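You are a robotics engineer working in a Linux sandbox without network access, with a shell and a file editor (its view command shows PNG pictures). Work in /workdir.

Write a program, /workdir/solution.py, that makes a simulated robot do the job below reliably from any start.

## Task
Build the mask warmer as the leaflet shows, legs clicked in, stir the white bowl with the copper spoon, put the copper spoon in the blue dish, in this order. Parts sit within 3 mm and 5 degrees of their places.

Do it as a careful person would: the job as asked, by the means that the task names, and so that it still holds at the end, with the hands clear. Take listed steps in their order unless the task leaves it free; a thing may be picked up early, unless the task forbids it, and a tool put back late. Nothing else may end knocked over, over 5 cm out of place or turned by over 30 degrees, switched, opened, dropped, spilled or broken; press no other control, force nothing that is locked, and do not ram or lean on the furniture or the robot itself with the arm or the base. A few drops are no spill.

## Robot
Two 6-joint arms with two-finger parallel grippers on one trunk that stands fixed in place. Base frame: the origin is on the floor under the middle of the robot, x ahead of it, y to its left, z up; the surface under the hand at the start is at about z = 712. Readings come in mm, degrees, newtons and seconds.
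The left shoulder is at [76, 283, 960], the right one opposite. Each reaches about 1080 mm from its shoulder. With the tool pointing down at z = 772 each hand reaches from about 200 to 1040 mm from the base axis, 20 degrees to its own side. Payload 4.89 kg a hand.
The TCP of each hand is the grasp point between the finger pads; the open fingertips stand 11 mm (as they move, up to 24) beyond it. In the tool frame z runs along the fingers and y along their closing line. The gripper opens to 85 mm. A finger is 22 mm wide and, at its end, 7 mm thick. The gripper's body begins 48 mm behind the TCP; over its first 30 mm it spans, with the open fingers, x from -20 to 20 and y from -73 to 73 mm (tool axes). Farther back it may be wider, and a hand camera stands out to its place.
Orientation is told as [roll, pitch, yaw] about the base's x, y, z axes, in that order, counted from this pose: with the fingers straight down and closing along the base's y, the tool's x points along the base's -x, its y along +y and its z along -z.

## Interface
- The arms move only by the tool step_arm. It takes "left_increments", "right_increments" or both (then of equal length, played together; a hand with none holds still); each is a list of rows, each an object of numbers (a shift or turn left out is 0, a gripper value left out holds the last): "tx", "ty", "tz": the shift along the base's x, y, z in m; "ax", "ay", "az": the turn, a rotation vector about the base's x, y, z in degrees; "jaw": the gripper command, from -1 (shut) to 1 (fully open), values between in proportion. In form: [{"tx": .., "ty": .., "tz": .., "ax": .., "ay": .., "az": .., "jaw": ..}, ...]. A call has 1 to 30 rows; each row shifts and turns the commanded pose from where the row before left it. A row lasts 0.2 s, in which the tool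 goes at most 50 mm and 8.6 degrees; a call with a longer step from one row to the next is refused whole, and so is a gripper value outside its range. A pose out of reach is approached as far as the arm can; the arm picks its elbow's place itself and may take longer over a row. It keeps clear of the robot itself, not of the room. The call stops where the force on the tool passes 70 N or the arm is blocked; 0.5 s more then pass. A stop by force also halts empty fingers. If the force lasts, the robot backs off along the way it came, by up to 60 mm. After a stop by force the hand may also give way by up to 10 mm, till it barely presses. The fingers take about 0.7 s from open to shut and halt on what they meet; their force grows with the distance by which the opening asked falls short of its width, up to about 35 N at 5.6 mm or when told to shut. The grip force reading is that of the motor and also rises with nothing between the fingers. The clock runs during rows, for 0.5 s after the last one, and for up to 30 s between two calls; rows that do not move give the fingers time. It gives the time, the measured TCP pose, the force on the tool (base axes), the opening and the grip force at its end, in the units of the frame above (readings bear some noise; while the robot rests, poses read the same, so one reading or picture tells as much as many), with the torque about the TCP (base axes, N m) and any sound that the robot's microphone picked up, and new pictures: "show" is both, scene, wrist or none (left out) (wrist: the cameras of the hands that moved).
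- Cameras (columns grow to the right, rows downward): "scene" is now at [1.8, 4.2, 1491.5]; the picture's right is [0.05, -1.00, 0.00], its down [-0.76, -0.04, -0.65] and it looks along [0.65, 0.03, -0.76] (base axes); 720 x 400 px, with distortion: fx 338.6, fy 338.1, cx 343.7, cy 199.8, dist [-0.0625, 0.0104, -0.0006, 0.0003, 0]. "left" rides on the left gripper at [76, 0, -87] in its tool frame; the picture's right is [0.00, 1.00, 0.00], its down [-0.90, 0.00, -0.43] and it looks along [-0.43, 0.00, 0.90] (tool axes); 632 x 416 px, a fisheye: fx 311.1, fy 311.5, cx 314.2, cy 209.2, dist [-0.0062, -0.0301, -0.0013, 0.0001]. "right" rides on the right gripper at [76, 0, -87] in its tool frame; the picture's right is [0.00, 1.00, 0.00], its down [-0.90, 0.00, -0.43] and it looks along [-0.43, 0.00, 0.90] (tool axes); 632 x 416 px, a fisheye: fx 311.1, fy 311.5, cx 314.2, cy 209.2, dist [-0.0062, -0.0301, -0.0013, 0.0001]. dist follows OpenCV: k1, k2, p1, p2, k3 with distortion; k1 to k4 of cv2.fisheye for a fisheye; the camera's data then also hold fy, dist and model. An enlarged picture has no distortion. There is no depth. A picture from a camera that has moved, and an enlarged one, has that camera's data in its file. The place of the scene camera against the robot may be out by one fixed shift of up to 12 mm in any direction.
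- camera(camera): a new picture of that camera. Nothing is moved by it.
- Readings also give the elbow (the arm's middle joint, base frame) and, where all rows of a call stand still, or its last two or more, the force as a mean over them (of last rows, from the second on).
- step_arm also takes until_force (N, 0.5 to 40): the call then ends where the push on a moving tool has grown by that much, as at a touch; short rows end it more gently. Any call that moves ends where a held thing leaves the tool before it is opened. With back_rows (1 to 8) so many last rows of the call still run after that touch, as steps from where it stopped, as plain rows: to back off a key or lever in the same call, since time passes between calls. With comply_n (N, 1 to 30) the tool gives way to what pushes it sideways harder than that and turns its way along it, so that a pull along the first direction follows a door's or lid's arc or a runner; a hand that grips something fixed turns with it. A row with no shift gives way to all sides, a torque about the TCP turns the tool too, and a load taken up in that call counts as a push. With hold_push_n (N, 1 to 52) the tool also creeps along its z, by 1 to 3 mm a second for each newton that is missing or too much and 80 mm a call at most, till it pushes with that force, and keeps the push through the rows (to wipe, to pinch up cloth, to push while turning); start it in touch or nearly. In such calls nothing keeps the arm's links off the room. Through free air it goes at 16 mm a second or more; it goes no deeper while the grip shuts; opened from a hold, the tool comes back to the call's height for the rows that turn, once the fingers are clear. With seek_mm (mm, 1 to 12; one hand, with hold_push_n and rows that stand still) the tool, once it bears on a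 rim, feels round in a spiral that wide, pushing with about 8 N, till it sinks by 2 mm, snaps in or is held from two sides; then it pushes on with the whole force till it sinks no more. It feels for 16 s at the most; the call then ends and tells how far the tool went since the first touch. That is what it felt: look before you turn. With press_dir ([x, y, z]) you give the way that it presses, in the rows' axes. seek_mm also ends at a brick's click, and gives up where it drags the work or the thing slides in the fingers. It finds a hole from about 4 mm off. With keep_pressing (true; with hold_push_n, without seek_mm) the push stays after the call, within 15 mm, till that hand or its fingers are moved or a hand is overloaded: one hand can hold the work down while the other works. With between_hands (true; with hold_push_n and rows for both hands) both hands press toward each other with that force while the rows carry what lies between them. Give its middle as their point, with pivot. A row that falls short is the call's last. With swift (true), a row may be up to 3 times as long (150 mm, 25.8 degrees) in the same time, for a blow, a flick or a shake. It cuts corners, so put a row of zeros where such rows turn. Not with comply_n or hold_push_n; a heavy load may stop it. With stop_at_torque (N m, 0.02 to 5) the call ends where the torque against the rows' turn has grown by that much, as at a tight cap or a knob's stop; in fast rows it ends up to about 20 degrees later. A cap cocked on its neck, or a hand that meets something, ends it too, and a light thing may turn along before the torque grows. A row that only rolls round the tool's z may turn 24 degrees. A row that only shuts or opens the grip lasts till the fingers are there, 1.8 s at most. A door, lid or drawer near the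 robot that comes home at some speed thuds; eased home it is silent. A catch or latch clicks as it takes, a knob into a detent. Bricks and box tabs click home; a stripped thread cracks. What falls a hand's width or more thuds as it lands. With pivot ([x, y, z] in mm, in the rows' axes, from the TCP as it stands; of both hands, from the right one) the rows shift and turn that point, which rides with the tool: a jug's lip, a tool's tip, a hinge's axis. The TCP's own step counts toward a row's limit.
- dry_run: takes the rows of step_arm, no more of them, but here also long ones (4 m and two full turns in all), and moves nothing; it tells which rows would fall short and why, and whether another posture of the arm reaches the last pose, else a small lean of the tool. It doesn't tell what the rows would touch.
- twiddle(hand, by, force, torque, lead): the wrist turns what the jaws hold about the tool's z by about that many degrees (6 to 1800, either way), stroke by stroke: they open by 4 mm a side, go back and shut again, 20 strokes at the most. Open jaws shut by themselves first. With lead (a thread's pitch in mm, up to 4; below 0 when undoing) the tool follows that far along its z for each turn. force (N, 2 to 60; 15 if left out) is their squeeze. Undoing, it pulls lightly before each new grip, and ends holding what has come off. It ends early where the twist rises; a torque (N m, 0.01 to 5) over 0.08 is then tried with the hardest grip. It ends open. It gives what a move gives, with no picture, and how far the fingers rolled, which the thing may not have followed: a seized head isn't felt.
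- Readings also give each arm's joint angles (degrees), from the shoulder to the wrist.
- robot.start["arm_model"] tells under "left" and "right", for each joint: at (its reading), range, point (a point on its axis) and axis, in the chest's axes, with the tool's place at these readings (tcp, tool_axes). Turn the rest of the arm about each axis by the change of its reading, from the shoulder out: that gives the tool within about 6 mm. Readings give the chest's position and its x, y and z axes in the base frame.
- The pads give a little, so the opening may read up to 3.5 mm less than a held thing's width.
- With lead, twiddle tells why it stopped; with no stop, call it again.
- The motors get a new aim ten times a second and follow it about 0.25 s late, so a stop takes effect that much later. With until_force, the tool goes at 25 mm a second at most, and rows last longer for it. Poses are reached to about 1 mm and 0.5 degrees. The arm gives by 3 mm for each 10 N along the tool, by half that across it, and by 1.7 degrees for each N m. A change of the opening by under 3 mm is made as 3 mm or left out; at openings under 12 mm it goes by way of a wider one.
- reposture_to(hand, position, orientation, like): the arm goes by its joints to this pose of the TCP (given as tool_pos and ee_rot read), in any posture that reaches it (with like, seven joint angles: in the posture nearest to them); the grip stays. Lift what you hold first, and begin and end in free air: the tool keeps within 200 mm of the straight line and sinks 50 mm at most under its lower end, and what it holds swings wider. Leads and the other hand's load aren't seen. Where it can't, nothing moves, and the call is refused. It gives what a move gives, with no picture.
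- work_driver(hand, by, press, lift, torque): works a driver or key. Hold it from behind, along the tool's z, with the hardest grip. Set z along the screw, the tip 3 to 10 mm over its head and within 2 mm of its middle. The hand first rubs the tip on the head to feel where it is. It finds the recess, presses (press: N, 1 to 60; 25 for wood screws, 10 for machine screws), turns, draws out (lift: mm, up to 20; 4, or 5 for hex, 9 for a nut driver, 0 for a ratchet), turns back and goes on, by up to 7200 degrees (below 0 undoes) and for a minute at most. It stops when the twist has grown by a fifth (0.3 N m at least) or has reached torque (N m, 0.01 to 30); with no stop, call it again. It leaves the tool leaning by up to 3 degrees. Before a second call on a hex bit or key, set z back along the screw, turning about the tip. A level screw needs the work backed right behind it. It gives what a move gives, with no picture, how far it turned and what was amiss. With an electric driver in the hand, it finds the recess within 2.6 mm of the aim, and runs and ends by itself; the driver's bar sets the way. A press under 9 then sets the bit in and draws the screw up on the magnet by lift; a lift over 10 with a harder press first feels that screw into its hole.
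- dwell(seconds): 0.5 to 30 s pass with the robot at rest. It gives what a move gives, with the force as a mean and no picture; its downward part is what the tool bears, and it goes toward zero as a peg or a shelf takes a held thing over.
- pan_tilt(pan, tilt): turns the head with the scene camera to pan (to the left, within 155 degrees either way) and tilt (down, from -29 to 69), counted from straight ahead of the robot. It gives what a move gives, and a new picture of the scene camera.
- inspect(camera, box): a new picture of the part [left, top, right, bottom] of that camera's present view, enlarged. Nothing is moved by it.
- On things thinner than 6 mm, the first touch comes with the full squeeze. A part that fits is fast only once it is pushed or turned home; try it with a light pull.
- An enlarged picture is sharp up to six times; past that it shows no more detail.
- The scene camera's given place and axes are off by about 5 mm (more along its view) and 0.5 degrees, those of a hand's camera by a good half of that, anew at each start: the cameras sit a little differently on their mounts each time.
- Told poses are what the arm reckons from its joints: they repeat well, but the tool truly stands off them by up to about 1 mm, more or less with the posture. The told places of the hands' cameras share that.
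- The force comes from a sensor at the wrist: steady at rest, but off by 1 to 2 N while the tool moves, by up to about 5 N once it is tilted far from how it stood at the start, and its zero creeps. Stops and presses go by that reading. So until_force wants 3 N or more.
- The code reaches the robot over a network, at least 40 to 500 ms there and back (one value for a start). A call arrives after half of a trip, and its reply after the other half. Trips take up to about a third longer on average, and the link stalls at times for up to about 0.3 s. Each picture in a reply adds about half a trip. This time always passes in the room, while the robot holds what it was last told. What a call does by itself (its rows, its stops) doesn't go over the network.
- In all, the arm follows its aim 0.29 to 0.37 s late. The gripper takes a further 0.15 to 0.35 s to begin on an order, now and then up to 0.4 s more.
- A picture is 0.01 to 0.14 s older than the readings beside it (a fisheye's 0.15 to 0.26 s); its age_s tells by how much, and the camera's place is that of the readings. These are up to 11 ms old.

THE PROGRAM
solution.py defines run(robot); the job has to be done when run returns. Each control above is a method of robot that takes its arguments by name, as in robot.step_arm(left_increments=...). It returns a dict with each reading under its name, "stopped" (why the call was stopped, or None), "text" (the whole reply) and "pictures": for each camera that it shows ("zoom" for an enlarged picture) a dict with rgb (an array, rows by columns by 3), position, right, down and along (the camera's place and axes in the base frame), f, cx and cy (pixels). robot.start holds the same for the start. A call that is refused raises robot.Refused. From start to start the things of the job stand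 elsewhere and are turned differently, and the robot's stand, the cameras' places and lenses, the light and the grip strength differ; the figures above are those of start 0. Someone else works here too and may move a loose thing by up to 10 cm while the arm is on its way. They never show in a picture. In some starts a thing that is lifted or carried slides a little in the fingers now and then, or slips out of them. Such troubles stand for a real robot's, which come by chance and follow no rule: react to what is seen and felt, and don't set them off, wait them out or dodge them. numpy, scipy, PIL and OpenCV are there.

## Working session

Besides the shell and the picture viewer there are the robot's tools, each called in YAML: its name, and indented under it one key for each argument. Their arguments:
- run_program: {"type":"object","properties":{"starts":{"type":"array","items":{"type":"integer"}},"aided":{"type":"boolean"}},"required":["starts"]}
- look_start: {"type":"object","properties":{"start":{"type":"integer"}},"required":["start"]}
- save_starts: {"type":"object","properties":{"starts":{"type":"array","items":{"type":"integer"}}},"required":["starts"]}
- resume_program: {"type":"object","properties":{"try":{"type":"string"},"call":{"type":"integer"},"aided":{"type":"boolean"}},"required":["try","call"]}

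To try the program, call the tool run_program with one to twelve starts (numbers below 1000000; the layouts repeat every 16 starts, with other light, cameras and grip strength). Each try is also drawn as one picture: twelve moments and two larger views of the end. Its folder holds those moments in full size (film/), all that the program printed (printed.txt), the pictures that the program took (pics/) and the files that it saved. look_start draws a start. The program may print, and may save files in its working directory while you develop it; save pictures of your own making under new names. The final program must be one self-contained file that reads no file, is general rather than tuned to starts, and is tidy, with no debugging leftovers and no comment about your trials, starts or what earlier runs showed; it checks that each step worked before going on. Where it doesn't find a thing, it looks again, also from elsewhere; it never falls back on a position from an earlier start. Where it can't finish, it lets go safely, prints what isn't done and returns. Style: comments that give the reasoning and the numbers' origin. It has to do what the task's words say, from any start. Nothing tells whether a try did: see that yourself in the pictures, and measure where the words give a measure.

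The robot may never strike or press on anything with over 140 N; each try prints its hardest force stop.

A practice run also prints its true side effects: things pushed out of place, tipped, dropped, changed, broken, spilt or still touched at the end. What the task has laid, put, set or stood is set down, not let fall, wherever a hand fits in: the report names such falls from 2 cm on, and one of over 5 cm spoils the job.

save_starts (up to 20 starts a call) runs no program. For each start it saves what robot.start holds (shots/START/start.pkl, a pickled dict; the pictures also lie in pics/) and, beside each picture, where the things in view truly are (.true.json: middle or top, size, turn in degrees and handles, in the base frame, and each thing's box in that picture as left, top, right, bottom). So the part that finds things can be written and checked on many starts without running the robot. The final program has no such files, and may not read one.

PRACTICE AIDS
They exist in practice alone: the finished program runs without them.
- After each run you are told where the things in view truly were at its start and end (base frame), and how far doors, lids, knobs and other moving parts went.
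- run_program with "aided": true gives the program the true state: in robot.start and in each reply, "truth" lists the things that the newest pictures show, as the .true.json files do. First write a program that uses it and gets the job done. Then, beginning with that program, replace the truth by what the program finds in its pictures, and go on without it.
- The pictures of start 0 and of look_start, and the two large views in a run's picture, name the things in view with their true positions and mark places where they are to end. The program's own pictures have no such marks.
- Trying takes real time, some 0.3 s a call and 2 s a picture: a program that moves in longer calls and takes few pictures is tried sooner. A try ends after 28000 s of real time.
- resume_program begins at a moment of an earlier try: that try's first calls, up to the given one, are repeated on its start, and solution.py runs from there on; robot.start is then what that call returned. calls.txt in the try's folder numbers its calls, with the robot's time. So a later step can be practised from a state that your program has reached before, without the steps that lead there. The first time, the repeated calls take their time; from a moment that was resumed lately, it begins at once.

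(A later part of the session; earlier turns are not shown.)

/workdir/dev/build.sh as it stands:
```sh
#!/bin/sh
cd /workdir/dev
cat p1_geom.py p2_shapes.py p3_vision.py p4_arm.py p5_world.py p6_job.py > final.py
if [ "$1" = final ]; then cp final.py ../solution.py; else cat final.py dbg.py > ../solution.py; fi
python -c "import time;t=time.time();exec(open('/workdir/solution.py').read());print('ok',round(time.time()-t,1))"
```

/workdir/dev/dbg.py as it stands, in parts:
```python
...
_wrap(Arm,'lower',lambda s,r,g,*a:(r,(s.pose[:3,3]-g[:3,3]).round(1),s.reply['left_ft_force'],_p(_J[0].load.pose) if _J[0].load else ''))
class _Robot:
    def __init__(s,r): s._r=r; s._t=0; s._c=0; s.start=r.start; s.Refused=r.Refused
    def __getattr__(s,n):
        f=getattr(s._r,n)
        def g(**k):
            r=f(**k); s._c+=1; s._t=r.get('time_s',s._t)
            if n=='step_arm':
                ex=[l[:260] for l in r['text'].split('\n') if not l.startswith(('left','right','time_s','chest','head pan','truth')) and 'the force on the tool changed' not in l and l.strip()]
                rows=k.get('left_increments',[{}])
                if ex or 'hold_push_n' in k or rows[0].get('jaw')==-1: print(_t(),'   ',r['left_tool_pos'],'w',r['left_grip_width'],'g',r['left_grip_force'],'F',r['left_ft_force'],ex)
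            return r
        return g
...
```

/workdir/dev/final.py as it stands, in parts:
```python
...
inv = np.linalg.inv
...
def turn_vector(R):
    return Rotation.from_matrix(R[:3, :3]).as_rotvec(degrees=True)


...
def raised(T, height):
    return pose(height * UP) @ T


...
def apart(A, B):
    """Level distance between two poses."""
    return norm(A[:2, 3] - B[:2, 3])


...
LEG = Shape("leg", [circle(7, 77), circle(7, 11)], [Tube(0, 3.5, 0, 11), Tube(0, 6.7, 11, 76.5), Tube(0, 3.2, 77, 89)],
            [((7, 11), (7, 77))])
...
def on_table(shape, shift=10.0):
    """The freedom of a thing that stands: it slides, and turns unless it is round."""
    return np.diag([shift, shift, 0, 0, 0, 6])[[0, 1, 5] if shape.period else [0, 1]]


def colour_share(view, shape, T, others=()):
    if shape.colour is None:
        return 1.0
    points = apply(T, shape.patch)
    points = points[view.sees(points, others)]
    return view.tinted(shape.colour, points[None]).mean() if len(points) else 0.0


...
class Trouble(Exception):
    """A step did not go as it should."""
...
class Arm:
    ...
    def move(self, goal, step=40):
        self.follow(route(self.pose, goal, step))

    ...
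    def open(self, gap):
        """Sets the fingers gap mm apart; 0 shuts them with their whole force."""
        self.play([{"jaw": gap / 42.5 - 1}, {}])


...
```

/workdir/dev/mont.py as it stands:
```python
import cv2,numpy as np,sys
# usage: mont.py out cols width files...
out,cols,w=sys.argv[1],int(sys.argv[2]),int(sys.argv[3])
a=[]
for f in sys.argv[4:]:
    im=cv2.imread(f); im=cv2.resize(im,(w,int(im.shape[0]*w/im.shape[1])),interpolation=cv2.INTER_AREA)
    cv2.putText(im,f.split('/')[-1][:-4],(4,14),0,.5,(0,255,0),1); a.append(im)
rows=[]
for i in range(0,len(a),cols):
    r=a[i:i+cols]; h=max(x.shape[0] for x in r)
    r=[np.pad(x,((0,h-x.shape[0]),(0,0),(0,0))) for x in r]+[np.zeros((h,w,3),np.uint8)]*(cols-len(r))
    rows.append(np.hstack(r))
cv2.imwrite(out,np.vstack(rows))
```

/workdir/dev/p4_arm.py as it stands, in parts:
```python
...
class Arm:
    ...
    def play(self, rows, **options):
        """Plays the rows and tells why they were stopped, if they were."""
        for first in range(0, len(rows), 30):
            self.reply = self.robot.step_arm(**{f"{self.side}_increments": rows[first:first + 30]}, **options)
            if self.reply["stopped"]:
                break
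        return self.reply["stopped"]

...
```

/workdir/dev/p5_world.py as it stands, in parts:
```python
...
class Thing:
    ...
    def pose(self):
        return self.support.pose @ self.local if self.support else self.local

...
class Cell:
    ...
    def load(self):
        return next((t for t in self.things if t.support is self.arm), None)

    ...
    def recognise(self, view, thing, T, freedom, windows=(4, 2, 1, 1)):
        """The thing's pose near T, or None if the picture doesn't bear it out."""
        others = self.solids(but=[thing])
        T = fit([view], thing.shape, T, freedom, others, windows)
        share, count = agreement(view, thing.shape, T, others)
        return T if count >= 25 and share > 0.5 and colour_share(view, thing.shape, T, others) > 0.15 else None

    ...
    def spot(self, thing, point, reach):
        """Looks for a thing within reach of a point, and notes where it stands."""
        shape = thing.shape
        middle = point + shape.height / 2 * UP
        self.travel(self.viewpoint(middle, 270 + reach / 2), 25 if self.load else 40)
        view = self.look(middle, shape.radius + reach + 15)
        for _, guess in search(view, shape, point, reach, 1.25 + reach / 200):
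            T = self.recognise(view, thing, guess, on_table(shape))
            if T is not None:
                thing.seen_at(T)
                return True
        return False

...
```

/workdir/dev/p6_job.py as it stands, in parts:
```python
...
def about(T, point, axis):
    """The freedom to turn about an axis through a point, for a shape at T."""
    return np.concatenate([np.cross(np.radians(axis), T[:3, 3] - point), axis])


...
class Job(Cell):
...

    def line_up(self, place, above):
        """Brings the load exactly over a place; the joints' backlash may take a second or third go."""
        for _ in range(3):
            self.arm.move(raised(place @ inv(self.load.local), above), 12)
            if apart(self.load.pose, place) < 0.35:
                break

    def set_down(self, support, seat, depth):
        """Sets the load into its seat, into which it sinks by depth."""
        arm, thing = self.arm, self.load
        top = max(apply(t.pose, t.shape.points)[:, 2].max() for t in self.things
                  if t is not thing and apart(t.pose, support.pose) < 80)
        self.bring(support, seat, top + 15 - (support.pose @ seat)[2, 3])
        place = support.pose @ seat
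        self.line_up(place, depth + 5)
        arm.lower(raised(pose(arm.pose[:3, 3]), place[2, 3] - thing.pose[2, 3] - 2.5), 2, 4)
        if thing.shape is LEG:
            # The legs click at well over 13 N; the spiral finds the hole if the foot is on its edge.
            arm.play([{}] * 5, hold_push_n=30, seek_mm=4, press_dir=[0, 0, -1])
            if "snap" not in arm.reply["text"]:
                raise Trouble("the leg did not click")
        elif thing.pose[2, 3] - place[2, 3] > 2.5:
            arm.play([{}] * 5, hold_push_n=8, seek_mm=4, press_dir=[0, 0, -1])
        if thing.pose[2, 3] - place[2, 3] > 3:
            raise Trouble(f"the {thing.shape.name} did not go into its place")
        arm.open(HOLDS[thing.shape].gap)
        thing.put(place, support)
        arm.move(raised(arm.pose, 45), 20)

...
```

```bash
cd /workdir; f=$(find runs/010_start0 -name log.txt); echo $f; cut -c1-230 $f | head -40; d=$(dirname $f); python dev/mont.py /tmp/a.png 4 420 $(ls $d/ov*.jpg | tail -8)
```

```text
runs/010_start0/log.txt
[20s c9] #1 spot base ok (768.3,-2.1,712.0 y45.1 t0.0) d=[0.1 0.1 0. ] r=[ 0.  0. -0.] ag=0.89/355 col=1.00
[23s c10]     [743.9, -3.5, 901.5] w 0.0 g 28.3 F [0.1, -0.1, -0.9] []
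[28s c12] lower (True, array([-0.1, -0.3, 15.2]), [0.1, -0.1, 0.3], '')
[32s c14] feel_table 712.2
[38s c16] #2 calibrate base ok (770.1,-4.3,710.9 y44.9 t0.7) d=[ 0.3 -0.7 -1.3] r=[-0.1  0.7 -0.9] ag=0.81/355 col=1.00
[43s c18] #3 calibrate base ok (768.5,-2.3,710.7 y45.0 t0.6) d=[-0.   0.5 -1.5] r=[-0.6  0.  -0.8] ag=0.87/355 col=1.00
[49s c20] #4 calibrate base ok (766.1,-3.8,710.7 y45.0 t0.5) d=[ 0.5 -0.  -1.5] r=[-0.1 -0.5 -0.9] ag=0.89/355 col=1.00
[49s c20] calibrate (array([-0.38, -1.96, -1.36, -0.03,  0.  ,  0.05]), '(768.1,-4.1,712.2 y45.0 t0.0)')
[56s c23] #5 spot cup ok (580.9,-33.4,712.2 y0.0 t0.0) d=[ 2.  -1.4  0. ] r=[0. 0. 0.] ag=0.99/200 col=0.71
[56s c23] plan ('cup', 'pick', array([-30., 578.,  -0.]), 'lean', 0, 'place', array([-22., 716.,   7.]))
[61s c26] #6 confirm cup ok (580.8,-33.4,712.2 y0.0 t0.0) d=[-0.1  0.1  0. ] r=[0. 0. 0.] ag=0.97/199 col=0.80
[64s c28] lower (False, array([ 0.4, -0.1,  0.9]), [-0.4, 0.1, 0.1], '')
[64s c29] #7 confirm cup ok (580.9,-33.2,712.2 y0.0 t0.0) d=[0.1 0.2 0. ] r=[0. 0. 0.] ag=0.90/198 col=0.69
[67s c30]     [581.3, -33.4, 750.5] w 47.2 g 35.2 F [-0.2, -0.1, -0.3] []
[73s c33] #8 confirm base ok (768.4,-4.3,712.2 y45.0 t0.0) d=[ 0.3 -0.1  0. ] r=[0. 0. 0.] ag=0.83/271 col=0.44
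[73s c34] #9 check_load cup ok (768.7,-3.7,747.1 y14.6 t0.4) d=[ 1.   0.3 -0.2] r=[ 0.  -0.5 -0. ] ag=0.98/182 col=0.51
[77s c37] line_up [ 0.42  0.45 18.35]
[80s c38] lower (True, array([-0.8, -0.1,  2.2]), [0.1, 0.0, -0.1], '(768.0,-3.9,718.9 y15.1 t0.4)')
[88s c43] #10 check_seated cup ok (767.7,-4.3,719.2 y15.0 t0.2) d=[-0.7 -0.   0. ] r=[-0.1 -0.2  0. ] ag=1.00/153 col=0.42
[93s c46] #11 spot candle ok (462.1,-5.4,712.2 y0.0 t0.0) d=[-0.7  0.1  0. ] r=[0. 0. 0.] ag=0.98/123 col=1.00
[93s c46] plan ('candle', 'pick', array([-33., 472.,   3.]), 'lean', 0, 'place', array([-22., 716.,   7.]))
[98s c49] #12 confirm candle ok (462.3,-5.2,712.2 y0.0 t0.0) d=[0.1 0.2 0. ] r=[0. 0. 0.] ag=1.00/122 col=0.42
[101s c51] lower (False, array([-0.2, -0.1,  0.1]), [-0.1, 0.2, 0.0], '')
[101s c52] #13 confirm candle ok (462.2,-5.0,712.2 y0.0 t0.0) d=[-0.   0.2  0. ] r=[0. 0. 0.] ag=1.00/122 col=0.65
[103s c53]     [462.0, -5.3, 763.6] w 38.0 g 34.7 F [0.0, 0.2, 0.1] []
[110s c56] #14 confirm cup ok (767.9,-4.1,719.2 y15.0 t0.0) d=[0.2 0.2 0. ] r=[ 0.  0. -0.] ag=0.99/101 col=0.52
[110s c57] #15 check_load candle ok (768.4,-3.6,764.3 y14.9 t0.1) d=[0.6 0.  0.1] r=[-0.3 -0.3 -0. ] ag=0.95/108 col=0.90
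[115s c60] line_up [ 0.    1.06 30.57]
[119s c61] lower (False, array([ 0.3, -0.3,  2.6]), [-0.3, 0.3, 2.2], '(768.3,-3.5,723.3 y14.9 t0.4)')
[126s c66] #16 check_seated candle NO (767.6,-3.5,724.1 y15.0 t0.2) d=[-0.3  0.6  0.9] r=[-0.1 -0.1  0. ] ag=0.99/88 col=0.00
[126s c66] TROUBLE the candle does not sit in its place
Traceback (most recent call last):
  File "solution.py", line 1054, in run
    try: _run(_Robot(robot))
         ~~~~^^^^^^^^^^^^^^^
  File "solution.py", line 994, in run
    Job(robot).work()
    ~~~~~~~~~~~~~~~^^
  File "solution.py", line 984, in work
    self.fit_part(candle, cup, flat(0, 0, 4), 26)
```

View /tmp/a.png

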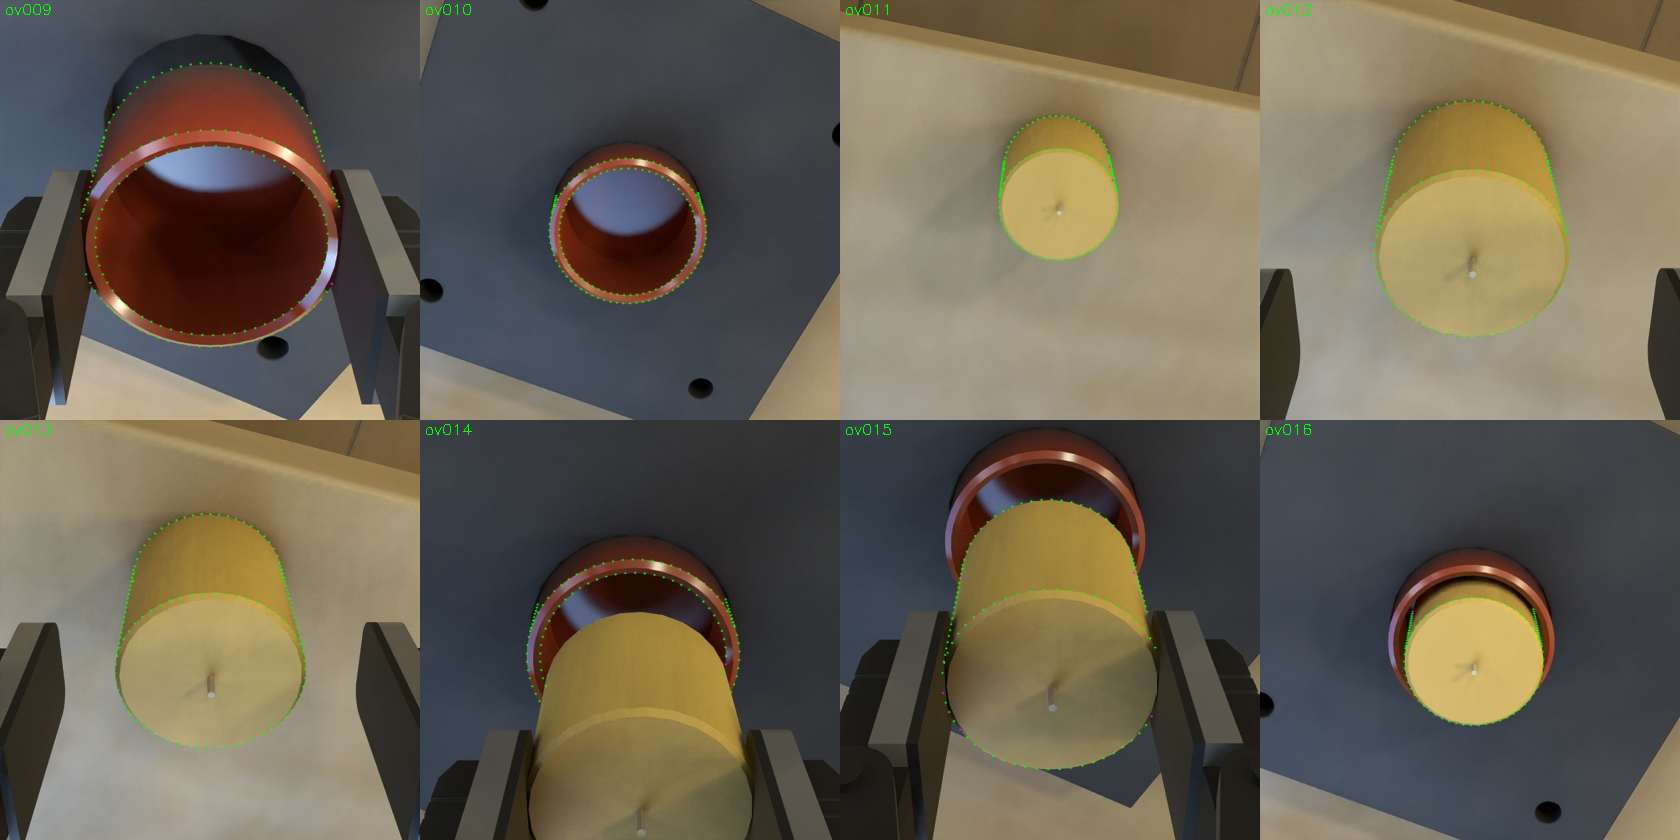

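```bash
cd /workdir/dev; python - <<'E'
s=open('p5_world.py').read()
s=s.replace("return T if count >= 25 and share > 0.5 and colour_share(view, thing.shape, T, others) > 0.15 else None","return T if count >= 25 and share > 0.5 else None")
s=s.replace('''            T = self.recognise(view, thing, guess, on_table(shape))
            if T is not None:
''','''            T = self.recognise(view, thing, guess, on_table(shape))
            # Colours are told against the table, so they only count for what stands on it.
            if T is not None and (thing.support or colour_share(view, shape, T) > 0.12):
''')
open('p5_world.py','w').write(s)
s=open('dbg.py').read()
s=s.replace("class _Robot:","""_mv=Arm.move
def _move(self,goal,*a):
    import sys
    _mv(self,goal,*a)
    if sys._getframe(1).f_code.co_name=='line_up': print('      lu',(self.pose[:3,3]-goal[:3,3]).round(1),turn_vector(self.pose@inv(goal)).round(1),self.reply['left_joint angles'])
Arm.move=_move
class _Robot:""")
open('dbg.py','w').write(s)
E
./build.sh
```

```text
ok 0.3
```

run_program:
  starts: [0]

```text
start 0: the program ran to its end; ended at 174 s after 85 calls; force stops 0; side effects: warm leg3 is still touched; picture: runs/011_start0/film.png
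truly, at the start (base frame, mm): red candle cup middle [580.0, -33.0, 727.0], turned 127.0 degrees; beeswax candle middle [462.0, -5.0, 732.0], turned 83.0 degrees; warming plate middle [963.0, 151.0, 721.0], turned 45.0 degrees; white bowl middle [645.0, -150.0, 744.0], turned -42.0 degrees; brass leg middle [901.0, 318.0, 765.0], turned -69.0 degrees; brass leg middle [854.0, 300.0, 765.0], turned -69.0 degrees; brass leg middle [808.0, 282.0, 765.0], turned -69.0 degrees; brass leg middle [761.0, 264.0, 765.0], turned -69.0 degrees; copper spoon middle [648.0, 102.0, 720.0], turned 61.0 degrees; blue dish top [537.0, -240.0, 715.0], turned -39.0 degrees; blue dish middle [537.0, -240.0, 719.0], turned -39.0 degrees; flat oil bottle middle [512.0, -389.0, 721.0], turned -55.0 degrees; leaflet middle [995.0, -173.0, 845.0], turned -120.0 degrees; warmer base middle [768.0, -4.0, 722.0], turned -135.0 degrees; wrapped shea bar middle [446.0, -333.0, 722.0], turned -127.0 degrees; second window handle middle [803.0, -652.0, 1077.0], turned to 0.0 degrees (shut 0.0, open 90.0)
truly, at the end (base frame, mm): red candle cup middle [766.0, -5.0, 734.0], turned 141.0 degrees; beeswax candle middle [766.0, -6.0, 743.0], turned 98.0 degrees; warming plate middle [963.0, 151.0, 721.0], turned 45.0 degrees; white bowl middle [645.0, -150.0, 744.0], turned -42.0 degrees; brass leg middle [901.0, 318.0, 765.0], turned -69.0 degrees; brass leg middle [854.0, 300.0, 765.0], turned -69.0 degrees; brass leg middle [808.0, 282.0, 765.0], turned -69.0 degrees; brass leg middle [838.0, -6.0, 767.0], turned -67.0 degrees; copper spoon middle [648.0, 102.0, 720.0], turned 61.0 degrees; blue dish top [537.0, -240.0, 715.0], turned -39.0 degrees; warmer base middle [766.0, -5.0, 722.0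], turned -136.0 degrees; leaflet middle [995.0, -173.0, 845.0], turned -120.0 degrees; leg block middle [831.0, 291.0, 722.0], turned -159.0 degrees; blue dish middle [537.0, -240.0, 719.0], turned -39.0 degrees; pink gift box left side middle [339.0, -604.0, 713.0], turned to 0.0 degrees (shut 90.0, open 0.0); pink gift box left back ear middle [271.0, -672.0, 713.0], turned to 0.0 degrees (shut 90.0, open 0.0)
truly, parts that move: second window handle turns from 0 (shut) to 90 (open) degrees: 0 at the start, 0 to 0 on the way, 0 at the end; pink gift box left side turns from 90 (shut) to 0 (open) degrees: 0 at the start, 0 to 0 on the way, 0 at the end; pink gift box left back ear turns from 90 (shut) to 0 (open) degrees: 0 at the start, 0 to 0 on the way, 0 at the end; pink gift box inner wall turns from 90 (shut) to 0 (open) degrees: 0 at the start, 0 to 0 on the way, 0 at the end
cpu 7 troubles 1 | <run_path>.Trouble: the leg did not click
```

```bash
cd /workdir; d=$(ls -d runs/*_start0 | tail -1); cut -c1-200 $d/log.txt | sed -n '17,200p' | grep -v "confirm.* ok\|spot.* ok" | head -70
```

```text
      lu [-0.   0.3  0.1] [ 0.2 -0.2  0.4] [21.7, 58.2, 0.0, 56.8, 114.5, 90.2, 6.8]
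      lu [ 0.3 -0.8  0.1] [ 0.1  0.3 -0.1] [21.7, 58.5, 0.0, 56.1, 113.6, 90.0, 6.3]
      lu [-0.3  0.5  0.1] [-0.3 -0.2 -0.1] [21.5, 58.0, 0.0, 57.2, 114.9, 89.8, 6.2]
[78s c37] line_up [-0.2   0.29 18.1 ]
[81s c38] lower (True, array([ 0.1, -0.5,  2.1]), [0.4, -0.5, 0.3], '(768.0,-4.7,718.8 y14.8 t0.4)')
[88s c43] #10 check_seated cup ok (767.9,-4.4,718.9 y15.0 t0.3) d=[-0.1  0.  -0.3] r=[-0.  -0.3 -0. ] ag=0.99/153 col=0.42
[93s c46] plan ('candle', 'pick', array([-33., 472.,   3.]), 'lean', 0, 'place', array([-22., 717.,   7.]))
[101s c51] lower (False, array([-0.2,  0.2,  0. ]), [-0.1, -0.4, 0.1], '')
[103s c53]     [462.3, -5.0, 763.6] w 38.0 g 34.2 F [-0.3, -0.4, -0.1] []
[110s c57] #15 check_load candle ok (768.2,-4.7,764.6 y15.0 t0.2) d=[ 0.1  0.5 -0.4] r=[-0.1 -0.4  0. ] ag=0.95/108 col=0.90
      lu [ 0.4  0.4 -0.9] [-0.1 -0.2 -0.1] [21.6, 56.0, 0.0, 56.5, 112.5, 89.9, 6.3]
      lu [-0.6  0.1  0.1] [-0.1 -0.2 -0.1] [21.7, 55.9, 0.0, 56.7, 112.5, 89.9, 6.3]
      lu [0.3 0.2 0. ] [-0.1  0.4  0.4] [21.6, 56.2, 0.0, 55.9, 111.6, 89.7, 6.7]
[115s c60] line_up [-0.05  0.06 31.02]
[119s c61] lower (True, array([-0.2, -0.1,  2.1]), [0.4, 0.3, 0.1], '(767.3,-5.1,722.8 y15.4 t0.4)')
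[126s c66] #16 check_seated candle ok (767.5,-5.3,724.2 y15.0 t0.4) d=[ 0.  -0.3  1. ] r=[-0.3 -0.2 -0. ] ag=0.98/88 col=0.00
[131s c69] plan ('leg', 'pick', array([ -1., 564.,  -7.]), 'lean', 10, 'place', array([-20., 738.,   5.]))
[141s c74] lower (False, array([ 0.7,  0.2, -0.7]), [0.1, 0.3, -1.0], '')
[142s c76]     [759.4, 263.9, 788.6] w 14.0 g 34.4 F [-0.1, -0.4, -0.7] []
[149s c80] #21 check_load leg ok (842.1,-5.0,777.0 y15.1 t0.7) d=[ 0.4  0.  -0.7] r=[-0.1  0.8 -0.1] ag=0.91/43 col=1.00
      lu [0.3 0.4 0.1] [0.  0.3 0.2] [20.1, 60.5, 0.0, 51.0, 122.0, 91.1, 5.0]
      lu [-0.8  0.4 -0.1] [ 0.  -0.2 -0.3] [20.2, 60.2, 0.0, 51.9, 123.0, 91.2, 4.5]
      lu [ 0.4 -0.9  0.2] [ 0.  -0.2  0.2] [20.3, 60.4, 0.0, 51.3, 122.6, 91.3, 5.0]
[154s c83] line_up [ 0.61 -0.86 16.23]
[156s c84] lower (True, array([ 0.1,  0.3, 10. ]), [-0.2, 0.7, -0.9], '(842.4,-5.0,729.2 y15.2 t0.1)')
[174s c85]     [835.5, -6.4, 788.7] w 13.6 g 35.9 F [7.2, 2.1, 5.7] ['the left tool went since the first touch: [-3.3, -2.1, -0.9]']
[174s c85] TROUBLE the leg did not click
Traceback (most recent call last):
  File "solution.py", line 1061, in run
    try: _run(_Robot(robot))
         ~~~~^^^^^^^^^^^^^^^
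  File "solution.py", line 995, in run
    Job(robot).work()
    ~~~~~~~~~~~~~~~^^
  File "solution.py", line 988, in work
    self.fit_part(leg, base, flat(*socket, 9.5), 11)
    ~~~~~~~~~~~~~^^^^^^^^^^^^^^^^^^^^^^^^^^^^^^^^^^^
  File "solution.py", line 941, in fit_part
    self.set_down(support, seat, depth)
    ~~~~~~~~~~~~~^^^^^^^^^^^^^^^^^^^^^^
  File "solution.py", line 915, in set_down
    raise Trouble("the leg did not click")
<run_path>.Trouble: the leg did not click
```

```bash
cd /workdir/dev; cat > /tmp/e.py <<'E'
def run(robot):
    np.set_printoptions(suppress=True,linewidth=200,precision=2)
    a=Arm(robot,'left'); T0=a.pose; c=np.zeros(3)
    def go(d,n,rest=2):
        nonlocal c
        d=np.array(d,float); c=c+d
        a.play([dict(zip(('tx','ty','tz'),map(float,d/n/1000)))]*n+[{}]*rest)
        e=a.pose[:3,3]-T0[:3,3]-c; r=turn_vector(a.pose@inv(T0))
        a.play([{}]*4); print(d,n,'err',e,r.round(1),'later',a.pose[:3,3]-T0[:3,3]-c)
    for n in (1,5):
        for d in ((1,0,0),(1,0,0),(-1,0,0),(-1,0,0),(0,1,0),(0,1,0),(0,-1,0),(0,-1,0),(0,0,10),(0,0,-10)): go(d,n)
    go((0,0,20),20); go((0,0,-20),20);go((0.5,0,-5),5);go((0.5,0,-5),5);go((0,0.5,-5),5);go((0,0.5,-5),5);go((0,-0.5,-5),5)
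E
cat p1_geom.py p4_arm.py /tmp/e.py > ../solution.py
```

```text
(no output)
```

resume_program:
  try: "011_start0"
  call: 80

```text
start 0: the program ran to its end; ended at 244 s after 54 calls; force stops 0; side effects: warm leg3 is still touched; picture: runs/012_start0/film.png
truly, at the start (base frame, mm): red candle cup middle [580.0, -33.0, 727.0], turned 127.0 degrees; beeswax candle middle [462.0, -5.0, 732.0], turned 83.0 degrees; warming plate middle [963.0, 151.0, 721.0], turned 45.0 degrees; white bowl middle [645.0, -150.0, 744.0], turned -42.0 degrees; brass leg middle [901.0, 318.0, 765.0], turned -69.0 degrees; brass leg middle [854.0, 300.0, 765.0], turned -69.0 degrees; brass leg middle [808.0, 282.0, 765.0], turned -69.0 degrees; brass leg middle [761.0, 264.0, 765.0], turned -69.0 degrees; copper spoon middle [648.0, 102.0, 720.0], turned 61.0 degrees; blue dish top [537.0, -240.0, 715.0], turned -39.0 degrees; blue dish middle [537.0, -240.0, 719.0], turned -39.0 degrees; flat oil bottle middle [512.0, -389.0, 721.0], turned -55.0 degrees; leaflet middle [995.0, -173.0, 845.0], turned -120.0 degrees; warmer base middle [768.0, -4.0, 722.0], turned -135.0 degrees; wrapped shea bar middle [446.0, -333.0, 722.0], turned -127.0 degrees; second window handle middle [803.0, -652.0, 1077.0], turned to 0.0 degrees (shut 0.0, open 90.0)
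truly, at the end (base frame, mm): red candle cup middle [767.0, -4.0, 734.0], turned 141.0 degrees; beeswax candle middle [767.0, -5.0, 743.0], turned 99.0 degrees; warming plate middle [963.0, 151.0, 721.0], turned 45.0 degrees; white bowl middle [645.0, -150.0, 744.0], turned -42.0 degrees; brass leg middle [901.0, 318.0, 765.0], turned -69.0 degrees; brass leg middle [854.0, 300.0, 765.0], turned -69.0 degrees; brass leg middle [808.0, 282.0, 765.0], turned -69.0 degrees; brass leg middle [842.0, -3.0, 797.0], turned -74.0 degrees; copper spoon middle [648.0, 102.0, 720.0], turned 61.0 degrees; blue dish top [537.0, -240.0, 715.0], turned -39.0 degrees; warmer base middle [768.0, -4.0, 722.0], turned -135.0 degrees; leaflet middle [995.0, -173.0, 845.0], turned -120.0 degrees; leg block middle [831.0, 291.0, 722.0], turned -159.0 degrees; blue dish middle [537.0, -240.0, 719.0], turned -39.0 degrees; pink gift box left side middle [339.0, -604.0, 713.0], turned to 0.0 degrees (shut 90.0, open 0.0); white spray top middle [1143.0, 314.0, 776.0], turned -45.0 degrees
truly, parts that move: second window handle turns from 0 (shut) to 90 (open) degrees: 0 at the start, 0 to 0 on the way, 0 at the end; pink gift box left side turns from 90 (shut) to 0 (open) degrees: 0 at the start, 0 to 0 on the way, 0 at the end; pink gift box left back ear turns from 90 (shut) to 0 (open) degrees: 0 at the start, 0 to 0 on the way, 0 at the end; pink gift box inner wall turns from 90 (shut) to 0 (open) degrees: 0 at the start, 0 to 0 on the way, 0 at the end
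[1. 0. 0.] 1 err [-0.2  0.2 -0.1] [-0.  0.  0.] later [-0.2  0.2 -0.1]
[1. 0. 0.] 1 err [-0.2  0.4  0. ] [-0.  0.  0.] later [-0.2  0.3  0.1]
[-1.  0.  0.] 1 err [-0.2  0.3 -0.2] [-0.  0.  0.] later [-0.2  0.3 -0.2]
[-1.  0.  0.] 1 err [0.3 0.1 0.2] [-0.  0.  0.] later [0.2 0.1 0.2]
[0. 1. 0.] 1 err [0.1 0.3 0.1] [-0.  0.  0.] later [0.1 0.3 0. ]
[0. 1. 0.] 1 err [ 0.   0.1 -0.2] [-0.  0.  0.] later [ 0.   0.1 -0.3]
[ 0. -1.  0.] 1 err [0.1 0.1 0.2] [-0.  0.  0.] later [0.1 0.1 0.2]
[ 0. -1.  0.] 1 err [ 0.2  0.3 -0.1] [-0.  0.  0.] later [ 0.2  0.3 -0.1]
[ 0.  0. 10.] 1 err [ 0.2  0.2 -0.2] [-0.  0.  0.] later [ 0.2  0.2 -0.2]
[  0.   0. -10.] 1 err [0.2 0.3 0.2] [-0.  0.  0.] later [0.2 0.3 0.1]
[1. 0. 0.] 5 err [ 0.4  0.3 -0.2] [-0.  0.  0.] later [ 0.4  0.2 -0.2]
[1. 0. 0.] 5 err [0.3 0.3 0. ] [-0.  0.  0.] later [ 0.2  0.3 -0.1]
[-1.  0.  0.] 5 err [ 0.4  0.3 -0.1] [-0.  0.  0.] later [ 0.4  0.3 -0.1]
[-1.  0.  0.] 5 err [ 0.3  0.3 -0.3] [-0.  0.  0.] later [ 0.3  0.3 -0.3]
[0. 1. 0.] 5 err [0.3 0.  0.2] [-0.  0.  0.] later [0.3 0.  0.3]
[0. 1. 0.] 5 err [0.3 0.2 0. ] [-0.  0.  0.] later [0.3 0.2 0. ]
[ 0. -1.  0.] 5 err [ 0.4  0.2 -0.5] [-0.  0.  0.] later [ 0.4  0.2 -0.4]
[ 0. -1.  0.] 5 err [0.3 0.4 0.5] [-0.  0.  0.] later [0.3 0.4 0.5]
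[ 0.  0. 10.] 5 err [-0.2  0.3 -0.5] [-0.  0.  0.] later [-0.2  0.2 -0.5]
[  0.   0. -10.] 5 err [0.3 0.3 0.2] [-0.  0.  0.] later [0.3 0.3 0.2]
[ 0.  0. 20.] 20 err [ 0.4  0.2 -0.3] [-0.  0.  0.] later [ 0.4  0.2 -0.3]
[  0.   0. -20.] 20 err [ 0.4 -0.1  0.5] [-0.  0.  0.] later [ 0.4 -0.1  0.3]
[ 0.5  0.  -5. ] 5 err [ 0.  -0.1  0.4] [-0.  0.  0.] later [ 0.  -0.1  0.4]
[ 0.5  0.  -5. ] 5 err [-0.4  0.6  0.1] [-0.  0.  0.] later [-0.4  0.6  0.1]
[ 0.   0.5 -5. ] 5 err [-0.4  0.2 -0.2] [-0.  0.  0.] later [-0.4  0.2 -0.2]
[ 0.   0.5 -5. ] 5 err [-0.2  0.7  0.1] [-0.  0.  0.] later [-0.2  0.8  0.1]
[ 0.  -0.5 -5. ] 5 err [-0.1  0.9  0.2] [-0.  0.  0.] later [-0.2  0.9  0.2]
```

```bash
cd /workdir/dev; cat > /tmp/e.py <<'E'
def run(robot):
    np.set_printoptions(suppress=True,linewidth=200,precision=2)
    a=Arm(robot,'left'); T0=a.pose; c=np.zeros(6)
    def go(d,n,rest=2):
        nonlocal c
        d=np.array(d,float); c=c+d
        a.play([dict(zip(('tx','ty','tz','ax','ay','az'),map(float,d/n/[1000,1000,1000,1,1,1])))]*n+[{}]*rest)
        print(d,n,'err',a.pose[:3,3]-T0[:3,3]-c[:3],turn_vector(a.pose@inv(T0))-c[3:],a.reply['left_ee_rot'],a.reply['left_joint angles'])
    go((1,0,0,0,0,0),1); go((0,0,10,0,0,0),1)
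    for k in (3,4,5):
        for s in (.2,.2,-.2,-.2,1,-1):
            d=np.zeros(6); d[k]=s; go(d,1)
E
cat p1_geom.py p4_arm.py /tmp/e.py > ../solution.py
```

```text
(no output)
```

resume_program:
  try: "011_start0"
  call: 80

```text
start 0: the program ran to its end; ended at 175 s after 20 calls; force stops 0; side effects: warm leg3 is still touched; picture: runs/013_start0/film.png
truly, at the start (base frame, mm): red candle cup middle [580.0, -33.0, 727.0], turned 127.0 degrees; beeswax candle middle [462.0, -5.0, 732.0], turned 83.0 degrees; warming plate middle [963.0, 151.0, 721.0], turned 45.0 degrees; white bowl middle [645.0, -150.0, 744.0], turned -42.0 degrees; brass leg middle [901.0, 318.0, 765.0], turned -69.0 degrees; brass leg middle [854.0, 300.0, 765.0], turned -69.0 degrees; brass leg middle [808.0, 282.0, 765.0], turned -69.0 degrees; brass leg middle [761.0, 264.0, 765.0], turned -69.0 degrees; copper spoon middle [648.0, 102.0, 720.0], turned 61.0 degrees; blue dish top [537.0, -240.0, 715.0], turned -39.0 degrees; blue dish middle [537.0, -240.0, 719.0], turned -39.0 degrees; flat oil bottle middle [512.0, -389.0, 721.0], turned -55.0 degrees; leaflet middle [995.0, -173.0, 845.0], turned -120.0 degrees; warmer base middle [768.0, -4.0, 722.0], turned -135.0 degrees; wrapped shea bar middle [446.0, -333.0, 722.0], turned -127.0 degrees; second window handle middle [803.0, -652.0, 1077.0], turned to 0.0 degrees (shut 0.0, open 90.0)
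truly, at the end (base frame, mm): red candle cup middle [767.0, -4.0, 734.0], turned 141.0 degrees; beeswax candle middle [767.0, -5.0, 743.0], turned 99.0 degrees; warming plate middle [963.0, 151.0, 721.0], turned 45.0 degrees; white bowl middle [645.0, -150.0, 744.0], turned -42.0 degrees; brass leg middle [901.0, 318.0, 765.0], turned -69.0 degrees; brass leg middle [854.0, 300.0, 765.0], turned -69.0 degrees; brass leg middle [808.0, 282.0, 765.0], turned -69.0 degrees; brass leg middle [843.0, -5.0, 832.0], turned -74.0 degrees; copper spoon middle [648.0, 102.0, 720.0], turned 61.0 degrees; blue dish top [537.0, -240.0, 715.0], turned -39.0 degrees; warmer base middle [768.0, -4.0, 722.0], turned -135.0 degrees; leaflet middle [995.0, -173.0, 845.0], turned -120.0 degrees; leg block middle [831.0, 291.0, 722.0], turned -159.0 degrees; blue dish middle [537.0, -240.0, 719.0], turned -39.0 degrees; pink gift box left side middle [339.0, -604.0, 713.0], turned to 0.0 degrees (shut 90.0, open 0.0); white spray top middle [1143.0, 314.0, 776.0], turned -45.0 degrees
truly, parts that move: second window handle turns from 0 (shut) to 90 (open) degrees: 0 at the start, 0 to 0 on the way, 0 at the end; pink gift box left side turns from 90 (shut) to 0 (open) degrees: 0 at the start, 0 to 0 on the way, 0 at the end
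0, 48.5, 117.3, 90.9, 5.0]
[ 0.  0. 10.  0.  0.  0.] 1 err [ 0.1  0.  -0.5] [-0.  0.  0.] [0.0, -10.2, -15.1] [20.1, 58.2, 0.0, 48.0, 116.3, 90.9, 5.0]
[0.  0.  0.  0.2 0.  0. ] 1 err [ 0.2 -0.1 -0.1] [ 0.33  0.06 -0.01] [0.5, -10.0, -15.2] [20.3, 58.3, 0.0, 47.5, 115.8, 91.4, 5.0]
[0.  0.  0.  0.2 0.  0. ] 1 err [ 0.2 -0.1 -0.1] [ 0.13  0.06 -0.01] [0.5, -10.0, -15.2] [20.3, 58.3, 0.0, 47.5, 115.8, 91.4, 5.0]
[ 0.   0.   0.  -0.2  0.   0. ] 1 err [ 0.2 -0.1 -0.1] [ 0.33  0.06 -0.01] [0.5, -10.0, -15.2] [20.3, 58.3, 0.0, 47.5, 115.8, 91.4, 5.0]
[ 0.   0.   0.  -0.2  0.   0. ] 1 err [ 0.2 -0.1 -0.1] [ 0.53  0.06 -0.01] [0.5, -10.0, -15.2] [20.3, 58.3, 0.0, 47.5, 115.8, 91.4, 5.0]
[0. 0. 0. 1. 0. 0.] 1 err [ 0.2 -0.2 -0.4] [0.03 0.03 0.07] [1.0, -9.9, -15.2] [20.4, 58.5, 0.0, 47.1, 115.4, 91.9, 5.1]
[ 0.  0.  0. -1.  0.  0.] 1 err [ 0.4  0.  -0.2] [ 0.1  -0.03  0.02] [0.1, -10.2, -15.1] [20.1, 58.2, 0.0, 47.8, 116.2, 91.0, 5.0]
[0.  0.  0.  0.  0.2 0. ] 1 err [ 0.5  0.  -0.3] [0.13 0.28 0.  ] [0.0, -9.7, -15.1] [20.1, 58.5, 0.0, 47.2, 115.3, 90.8, 5.0]
[0.  0.  0.  0.  0.2 0. ] 1 err [ 0.5 -0.1 -0.3] [0.13 0.08 0.  ] [0.0, -9.7, -15.1] [20.1, 58.5, 0.0, 47.2, 115.3, 90.8, 5.0]
[ 0.   0.   0.   0.  -0.2  0. ] 1 err [ 0.5 -0.1 -0.3] [0.13 0.28 0.  ] [0.0, -9.7, -15.1] [20.1, 58.5, 0.0, 47.2, 115.3, 90.8, 5.0]
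[ 0.   0.   0.   0.  -0.2  0. ] 1 err [0.2 0.1 0.5] [ 0.1  -0.03  0.02] [0.1, -10.2, -15.1] [20.1, 58.2, 0.0, 47.8, 116.1, 91.0, 5.0]
[0. 0. 0. 0. 1. 0.] 1 err [0.4 0.2 0.2] [0.07 0.02 0.07] [-0.2, -9.2, -15.0] [20.0, 58.7, 0.0, 46.4, 114.4, 90.6, 4.9]
[ 0.  0.  0.  0. -1.  0.] 1 err [ 0.5 -0.1 -0.2] [ 0.1  -0.03  0.02] [0.1, -10.2, -15.1] [20.1, 58.2, 0.0, 47.8, 116.1, 91.0, 5.0]
[0.  0.  0.  0.  0.  0.2] 1 err [ 0.5 -0.1 -0.2] [ 0.1  -0.03 -0.18] [0.1, -10.2, -15.1] [20.1, 58.2, 0.0, 47.8, 116.1, 91.0, 5.0]
[0.  0.  0.  0.  0.  0.2] 1 err [ 0.5 -0.1 -0.2] [ 0.1  -0.03 -0.38] [0.1, -10.2, -15.1] [20.1, 58.2, 0.0, 47.8, 116.1, 91.0, 5.0]
[ 0.   0.   0.   0.   0.  -0.2] 1 err [ 0.5 -0.1 -0.2] [ 0.1  -0.03 -0.18] [0.1, -10.2, -15.1] [20.1, 58.2, 0.0, 47.8, 116.1, 91.0, 5.0]
[ 0.   0.   0.   0.   0.  -0.2] 1 err [ 0.5 -0.1 -0.2] [ 0.1  -0.03  0.02] [0.1, -10.2, -15.1] [20.1, 58.2, 0.0, 47.8, 116.1, 91.0, 5.0]
[0. 0. 0. 0. 0. 1.] 1 err [ 0.5 -0.2 -0.5] [ 0.1  -0.02  0.02] [0.1, -10.2, -14.1] [20.2, 58.3, 0.0, 47.7, 116.1, 91.2, 6.0]
[ 0.  0.  0.  0.  0. -1.] 1 err [ 0.6 -0.1  0.2] [0.12 0.07 0.02] [0.1, -10.1, -15.1] [20.1, 58.2, 0.0, 47.7, 116.1, 91.0, 5.0]
```

```bash
cd /workdir/dev; python - <<'E'
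s=open('p6_job.py').read()
i=s.index("    def line_up"); j=s.index("    def set_down")
s=s[:i]+'''    def line_up(self, place, above):
        """Brings the load exactly over a place. The wrist turns in steps of half a degree, so what
        is left after the first move is made up by shifts alone."""
        arm = self.arm
        arm.move(raised(place @ inv(self.load.local), above), 12)
        for _ in range(2):
            if apart(self.load.pose, place) > 0.3:
                arm.move(pose(raised(place, above)[:3, 3] - self.load.pose[:3, 3]) @ arm.pose)

'''+s[j:]
i=s.index("        if thing.shape is LEG:\n            # The legs click"); j=s.index("        if thing.pose[2, 3] - place[2, 3] > 3:")
s=s[:i]+'''        if thing.shape is LEG:
            self.click_in(place)
        elif thing.pose[2, 3] - place[2, 3] > 2.5:
            arm.play([{}] * 5, hold_push_n=8, seek_mm=4, press_dir=[0, 0, -1])
'''+s[j:]
s=s.replace('''    def set_down''','''    def click_in(self, place):
        """Pushes a leg home. The spiral is only for a foot that stands on the edge of its hole, 11 mm
        high: from inside the hole it would drag the base about."""
        arm = self.arm
        if self.load.pose[2, 3] - place[2, 3] > 9.5:
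            arm.play([{}] * 5, hold_push_n=30, seek_mm=4, press_dir=[0, 0, -1])
        for force in (30, 40):
            if "snap" not in arm.reply["text"] and self.load.pose[2, 3] - place[2, 3] < 9.5:
                arm.play([{}] * 8, hold_push_n=force, press_dir=[0, 0, -1])
        if "snap" not in arm.reply["text"]:
            raise Trouble("the leg did not click")

    def set_down''')
open('p6_job.py','w').write(s)
s=open('dbg.py').read()
i=s.index("_mv=Arm.move"); j=s.index("class _Robot:")
s=s[:i]+s[j:]
open('dbg.py','w').write(s)
E
./build.sh
```

```text
ok 0.7
```

run_program:
  starts: [0]

```text
start 0: the program ran to its end; ended at 162 s after 85 calls; force stops 0; side effects: none; picture: runs/014_start0/film.png
truly, at the start (base frame, mm): red candle cup middle [580.0, -33.0, 727.0], turned 127.0 degrees; beeswax candle middle [462.0, -5.0, 732.0], turned 83.0 degrees; warming plate middle [963.0, 151.0, 721.0], turned 45.0 degrees; white bowl middle [645.0, -150.0, 744.0], turned -42.0 degrees; brass leg middle [901.0, 318.0, 765.0], turned -69.0 degrees; brass leg middle [854.0, 300.0, 765.0], turned -69.0 degrees; brass leg middle [808.0, 282.0, 765.0], turned -69.0 degrees; brass leg middle [761.0, 264.0, 765.0], turned -69.0 degrees; copper spoon middle [648.0, 102.0, 720.0], turned 61.0 degrees; blue dish top [537.0, -240.0, 715.0], turned -39.0 degrees; blue dish middle [537.0, -240.0, 719.0], turned -39.0 degrees; flat oil bottle middle [512.0, -389.0, 721.0], turned -55.0 degrees; leaflet middle [995.0, -173.0, 845.0], turned -120.0 degrees; warmer base middle [768.0, -4.0, 722.0], turned -135.0 degrees; wrapped shea bar middle [446.0, -333.0, 722.0], turned -127.0 degrees; second window handle middle [803.0, -652.0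, 1077.0], turned to 0.0 degrees (shut 0.0, open 90.0)
truly, at the end (base frame, mm): red candle cup middle [767.0, -5.0, 734.0], turned 142.0 degrees; beeswax candle middle [766.0, -5.0, 743.0], turned 97.0 degrees; warming plate middle [963.0, 151.0, 721.0], turned 45.0 degrees; white bowl middle [645.0, -150.0, 744.0], turned -42.0 degrees; brass leg middle [901.0, 318.0, 765.0], turned -69.0 degrees; brass leg middle [854.0, 300.0, 765.0], turned -69.0 degrees; brass leg middle [808.0, 282.0, 765.0], turned -69.0 degrees; brass leg middle [841.0, -4.0, 766.0], turned -74.0 degrees; copper spoon middle [648.0, 102.0, 720.0], turned 61.0 degrees; blue dish top [537.0, -240.0, 715.0], turned -39.0 degrees; warmer base middle [767.0, -4.0, 722.0], turned -135.0 degrees; leaflet middle [995.0, -173.0, 845.0], turned -120.0 degrees; leg block middle [831.0, 291.0, 722.0], turned -159.0 degrees; blue dish middle [537.0, -240.0, 719.0], turned -39.0 degrees; pink gift box left side middle [339.0, -604.0, 713.0], turned to 0.0 degrees (shut 90.0, open 0.0); white spray top middle [1143.0, 314.0, 776.0], turned -45.0 degrees
truly, parts that move: second window handle turns from 0 (shut) to 90 (open) degrees: 0 at the start, 0 to 0 on the way, 0 at the end; pink gift box left side turns from 90 (shut) to 0 (open) degrees: 0 at the start, 0 to 0 on the way, 0 at the end; pink gift box left back ear turns from 90 (shut) to 0 (open) degrees: 0 at the start, 0 to 0 on the way, 0 at the end; pink gift box inner wall turns from 90 (shut) to 0 (open) degrees: 0 at the start, 0 to 0 on the way, 0 at the end
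cpu 8 troubles 1 | <run_path>.Trouble: the arm fell short of its aim
```

```bash
cd /workdir; d=$(ls -d runs/*_start0 | tail -1); cut -c1-220 $d/log.txt | sed -n '30,200p' | grep -v "confirm.* ok\|spot.* ok" | head -80
```

```text
[126s c66] #16 check_seated candle ok (767.0,-5.2,724.2 y15.0 t0.3) d=[-0.8 -0.4  1. ] r=[-0.3  0.  -0. ] ag=0.98/88 col=0.00
[131s c69] plan ('leg', 'pick', array([ -1., 564.,  -7.]), 'lean', 10, 'place', array([-20., 738.,   5.]))
[142s c74] lower (False, array([0.3, 0.5, 0.3]), [-0.2, 0.0, -0.9], '')
[143s c76]     [759.0, 264.2, 789.5] w 14.0 g 35.2 F [-0.6, -0.8, -0.6] []
[150s c80] #21 check_load leg ok (843.3,-5.2,775.4 y15.2 t1.8) d=[ 1.7 -0.3 -2.2] r=[-0.1  1.7 -0.1] ag=0.98/53 col=1.00
[153s c81] line_up [ 0.11  0.25 16.04]
[156s c82] lower (False, array([ 0.4, -0.2,  1.3]), [2.8, 1.0, 1.5], '(843.0,-4.5,720.6 y15.1 t0.4)')
[158s c83]     [837.6, -3.4, 787.7] w 14.0 g 34.6 F [-2.6, 4.8, 27.9] ['heard: snap']
[162s c85] TROUBLE the arm fell short of its aim
Traceback (most recent call last):
  File "solution.py", line 1066, in run
    try: _run(_Robot(robot))
         ~~~~^^^^^^^^^^^^^^^
  File "solution.py", line 1006, in run
    Job(robot).work()
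    ~~~~~~~~~~~~~~~^^
  File "solution.py", line 999, in work
    self.fit_part(leg, base, flat(*socket, 9.5), 11)
    ~~~~~~~~~~~~~^^^^^^^^^^^^^^^^^^^^^^^^^^^^^^^^^^^
  File "solution.py", line 952, in fit_part
    self.set_down(support, seat, depth)
    ~~~~~~~~~~~~~^^^^^^^^^^^^^^^^^^^^^^
  File "solution.py", line 933, in set_down
    arm.move(raised(arm.pose, 45), 20)
    ~~~~~~~~^^^^^^^^^^^^^^^^^^^^^^^^^^
  File "solution.py", line 534, in move
    self.follow(route(self.pose, goal, step))
    ~~~~~~~~~~~^^^^^^^^^^^^^^^^^^^^^^^^^^^^^^
  File "solution.py", line 531, in follow
    raise Trouble("the arm fell short of its aim")
<run_path>.Trouble: the arm fell short of its aim
```

```bash
cd /workdir; python dev/mont.py /tmp/a.png 3 560 runs/014_start0/ov019.jpg runs/014_start0/ov020.jpg runs/014_start0/ov021.jpg; grep "#1[89]\|#20" runs/014_start0/log.txt
```

```text
[136s c72] #18 confirm leg ok (761.5,263.3,721.2 y21.2 t0.0) d=[0.4 0.2 0. ] r=[ 0.  0. -0.] ag=1.00/95 col=1.00
[142s c75] #19 confirm leg ok (761.4,263.7,721.2 y21.2 t0.0) d=[-0.1  0.4  0. ] r=[ 0.  0. -0.] ag=1.00/94 col=1.00
[150s c79] #20 confirm base ok (768.6,-4.5,712.2 y44.9 t0.0) d=[ 0.4 -0.1  0. ] r=[ 0.  0. -0.] ag=0.99/253 col=0.71
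```

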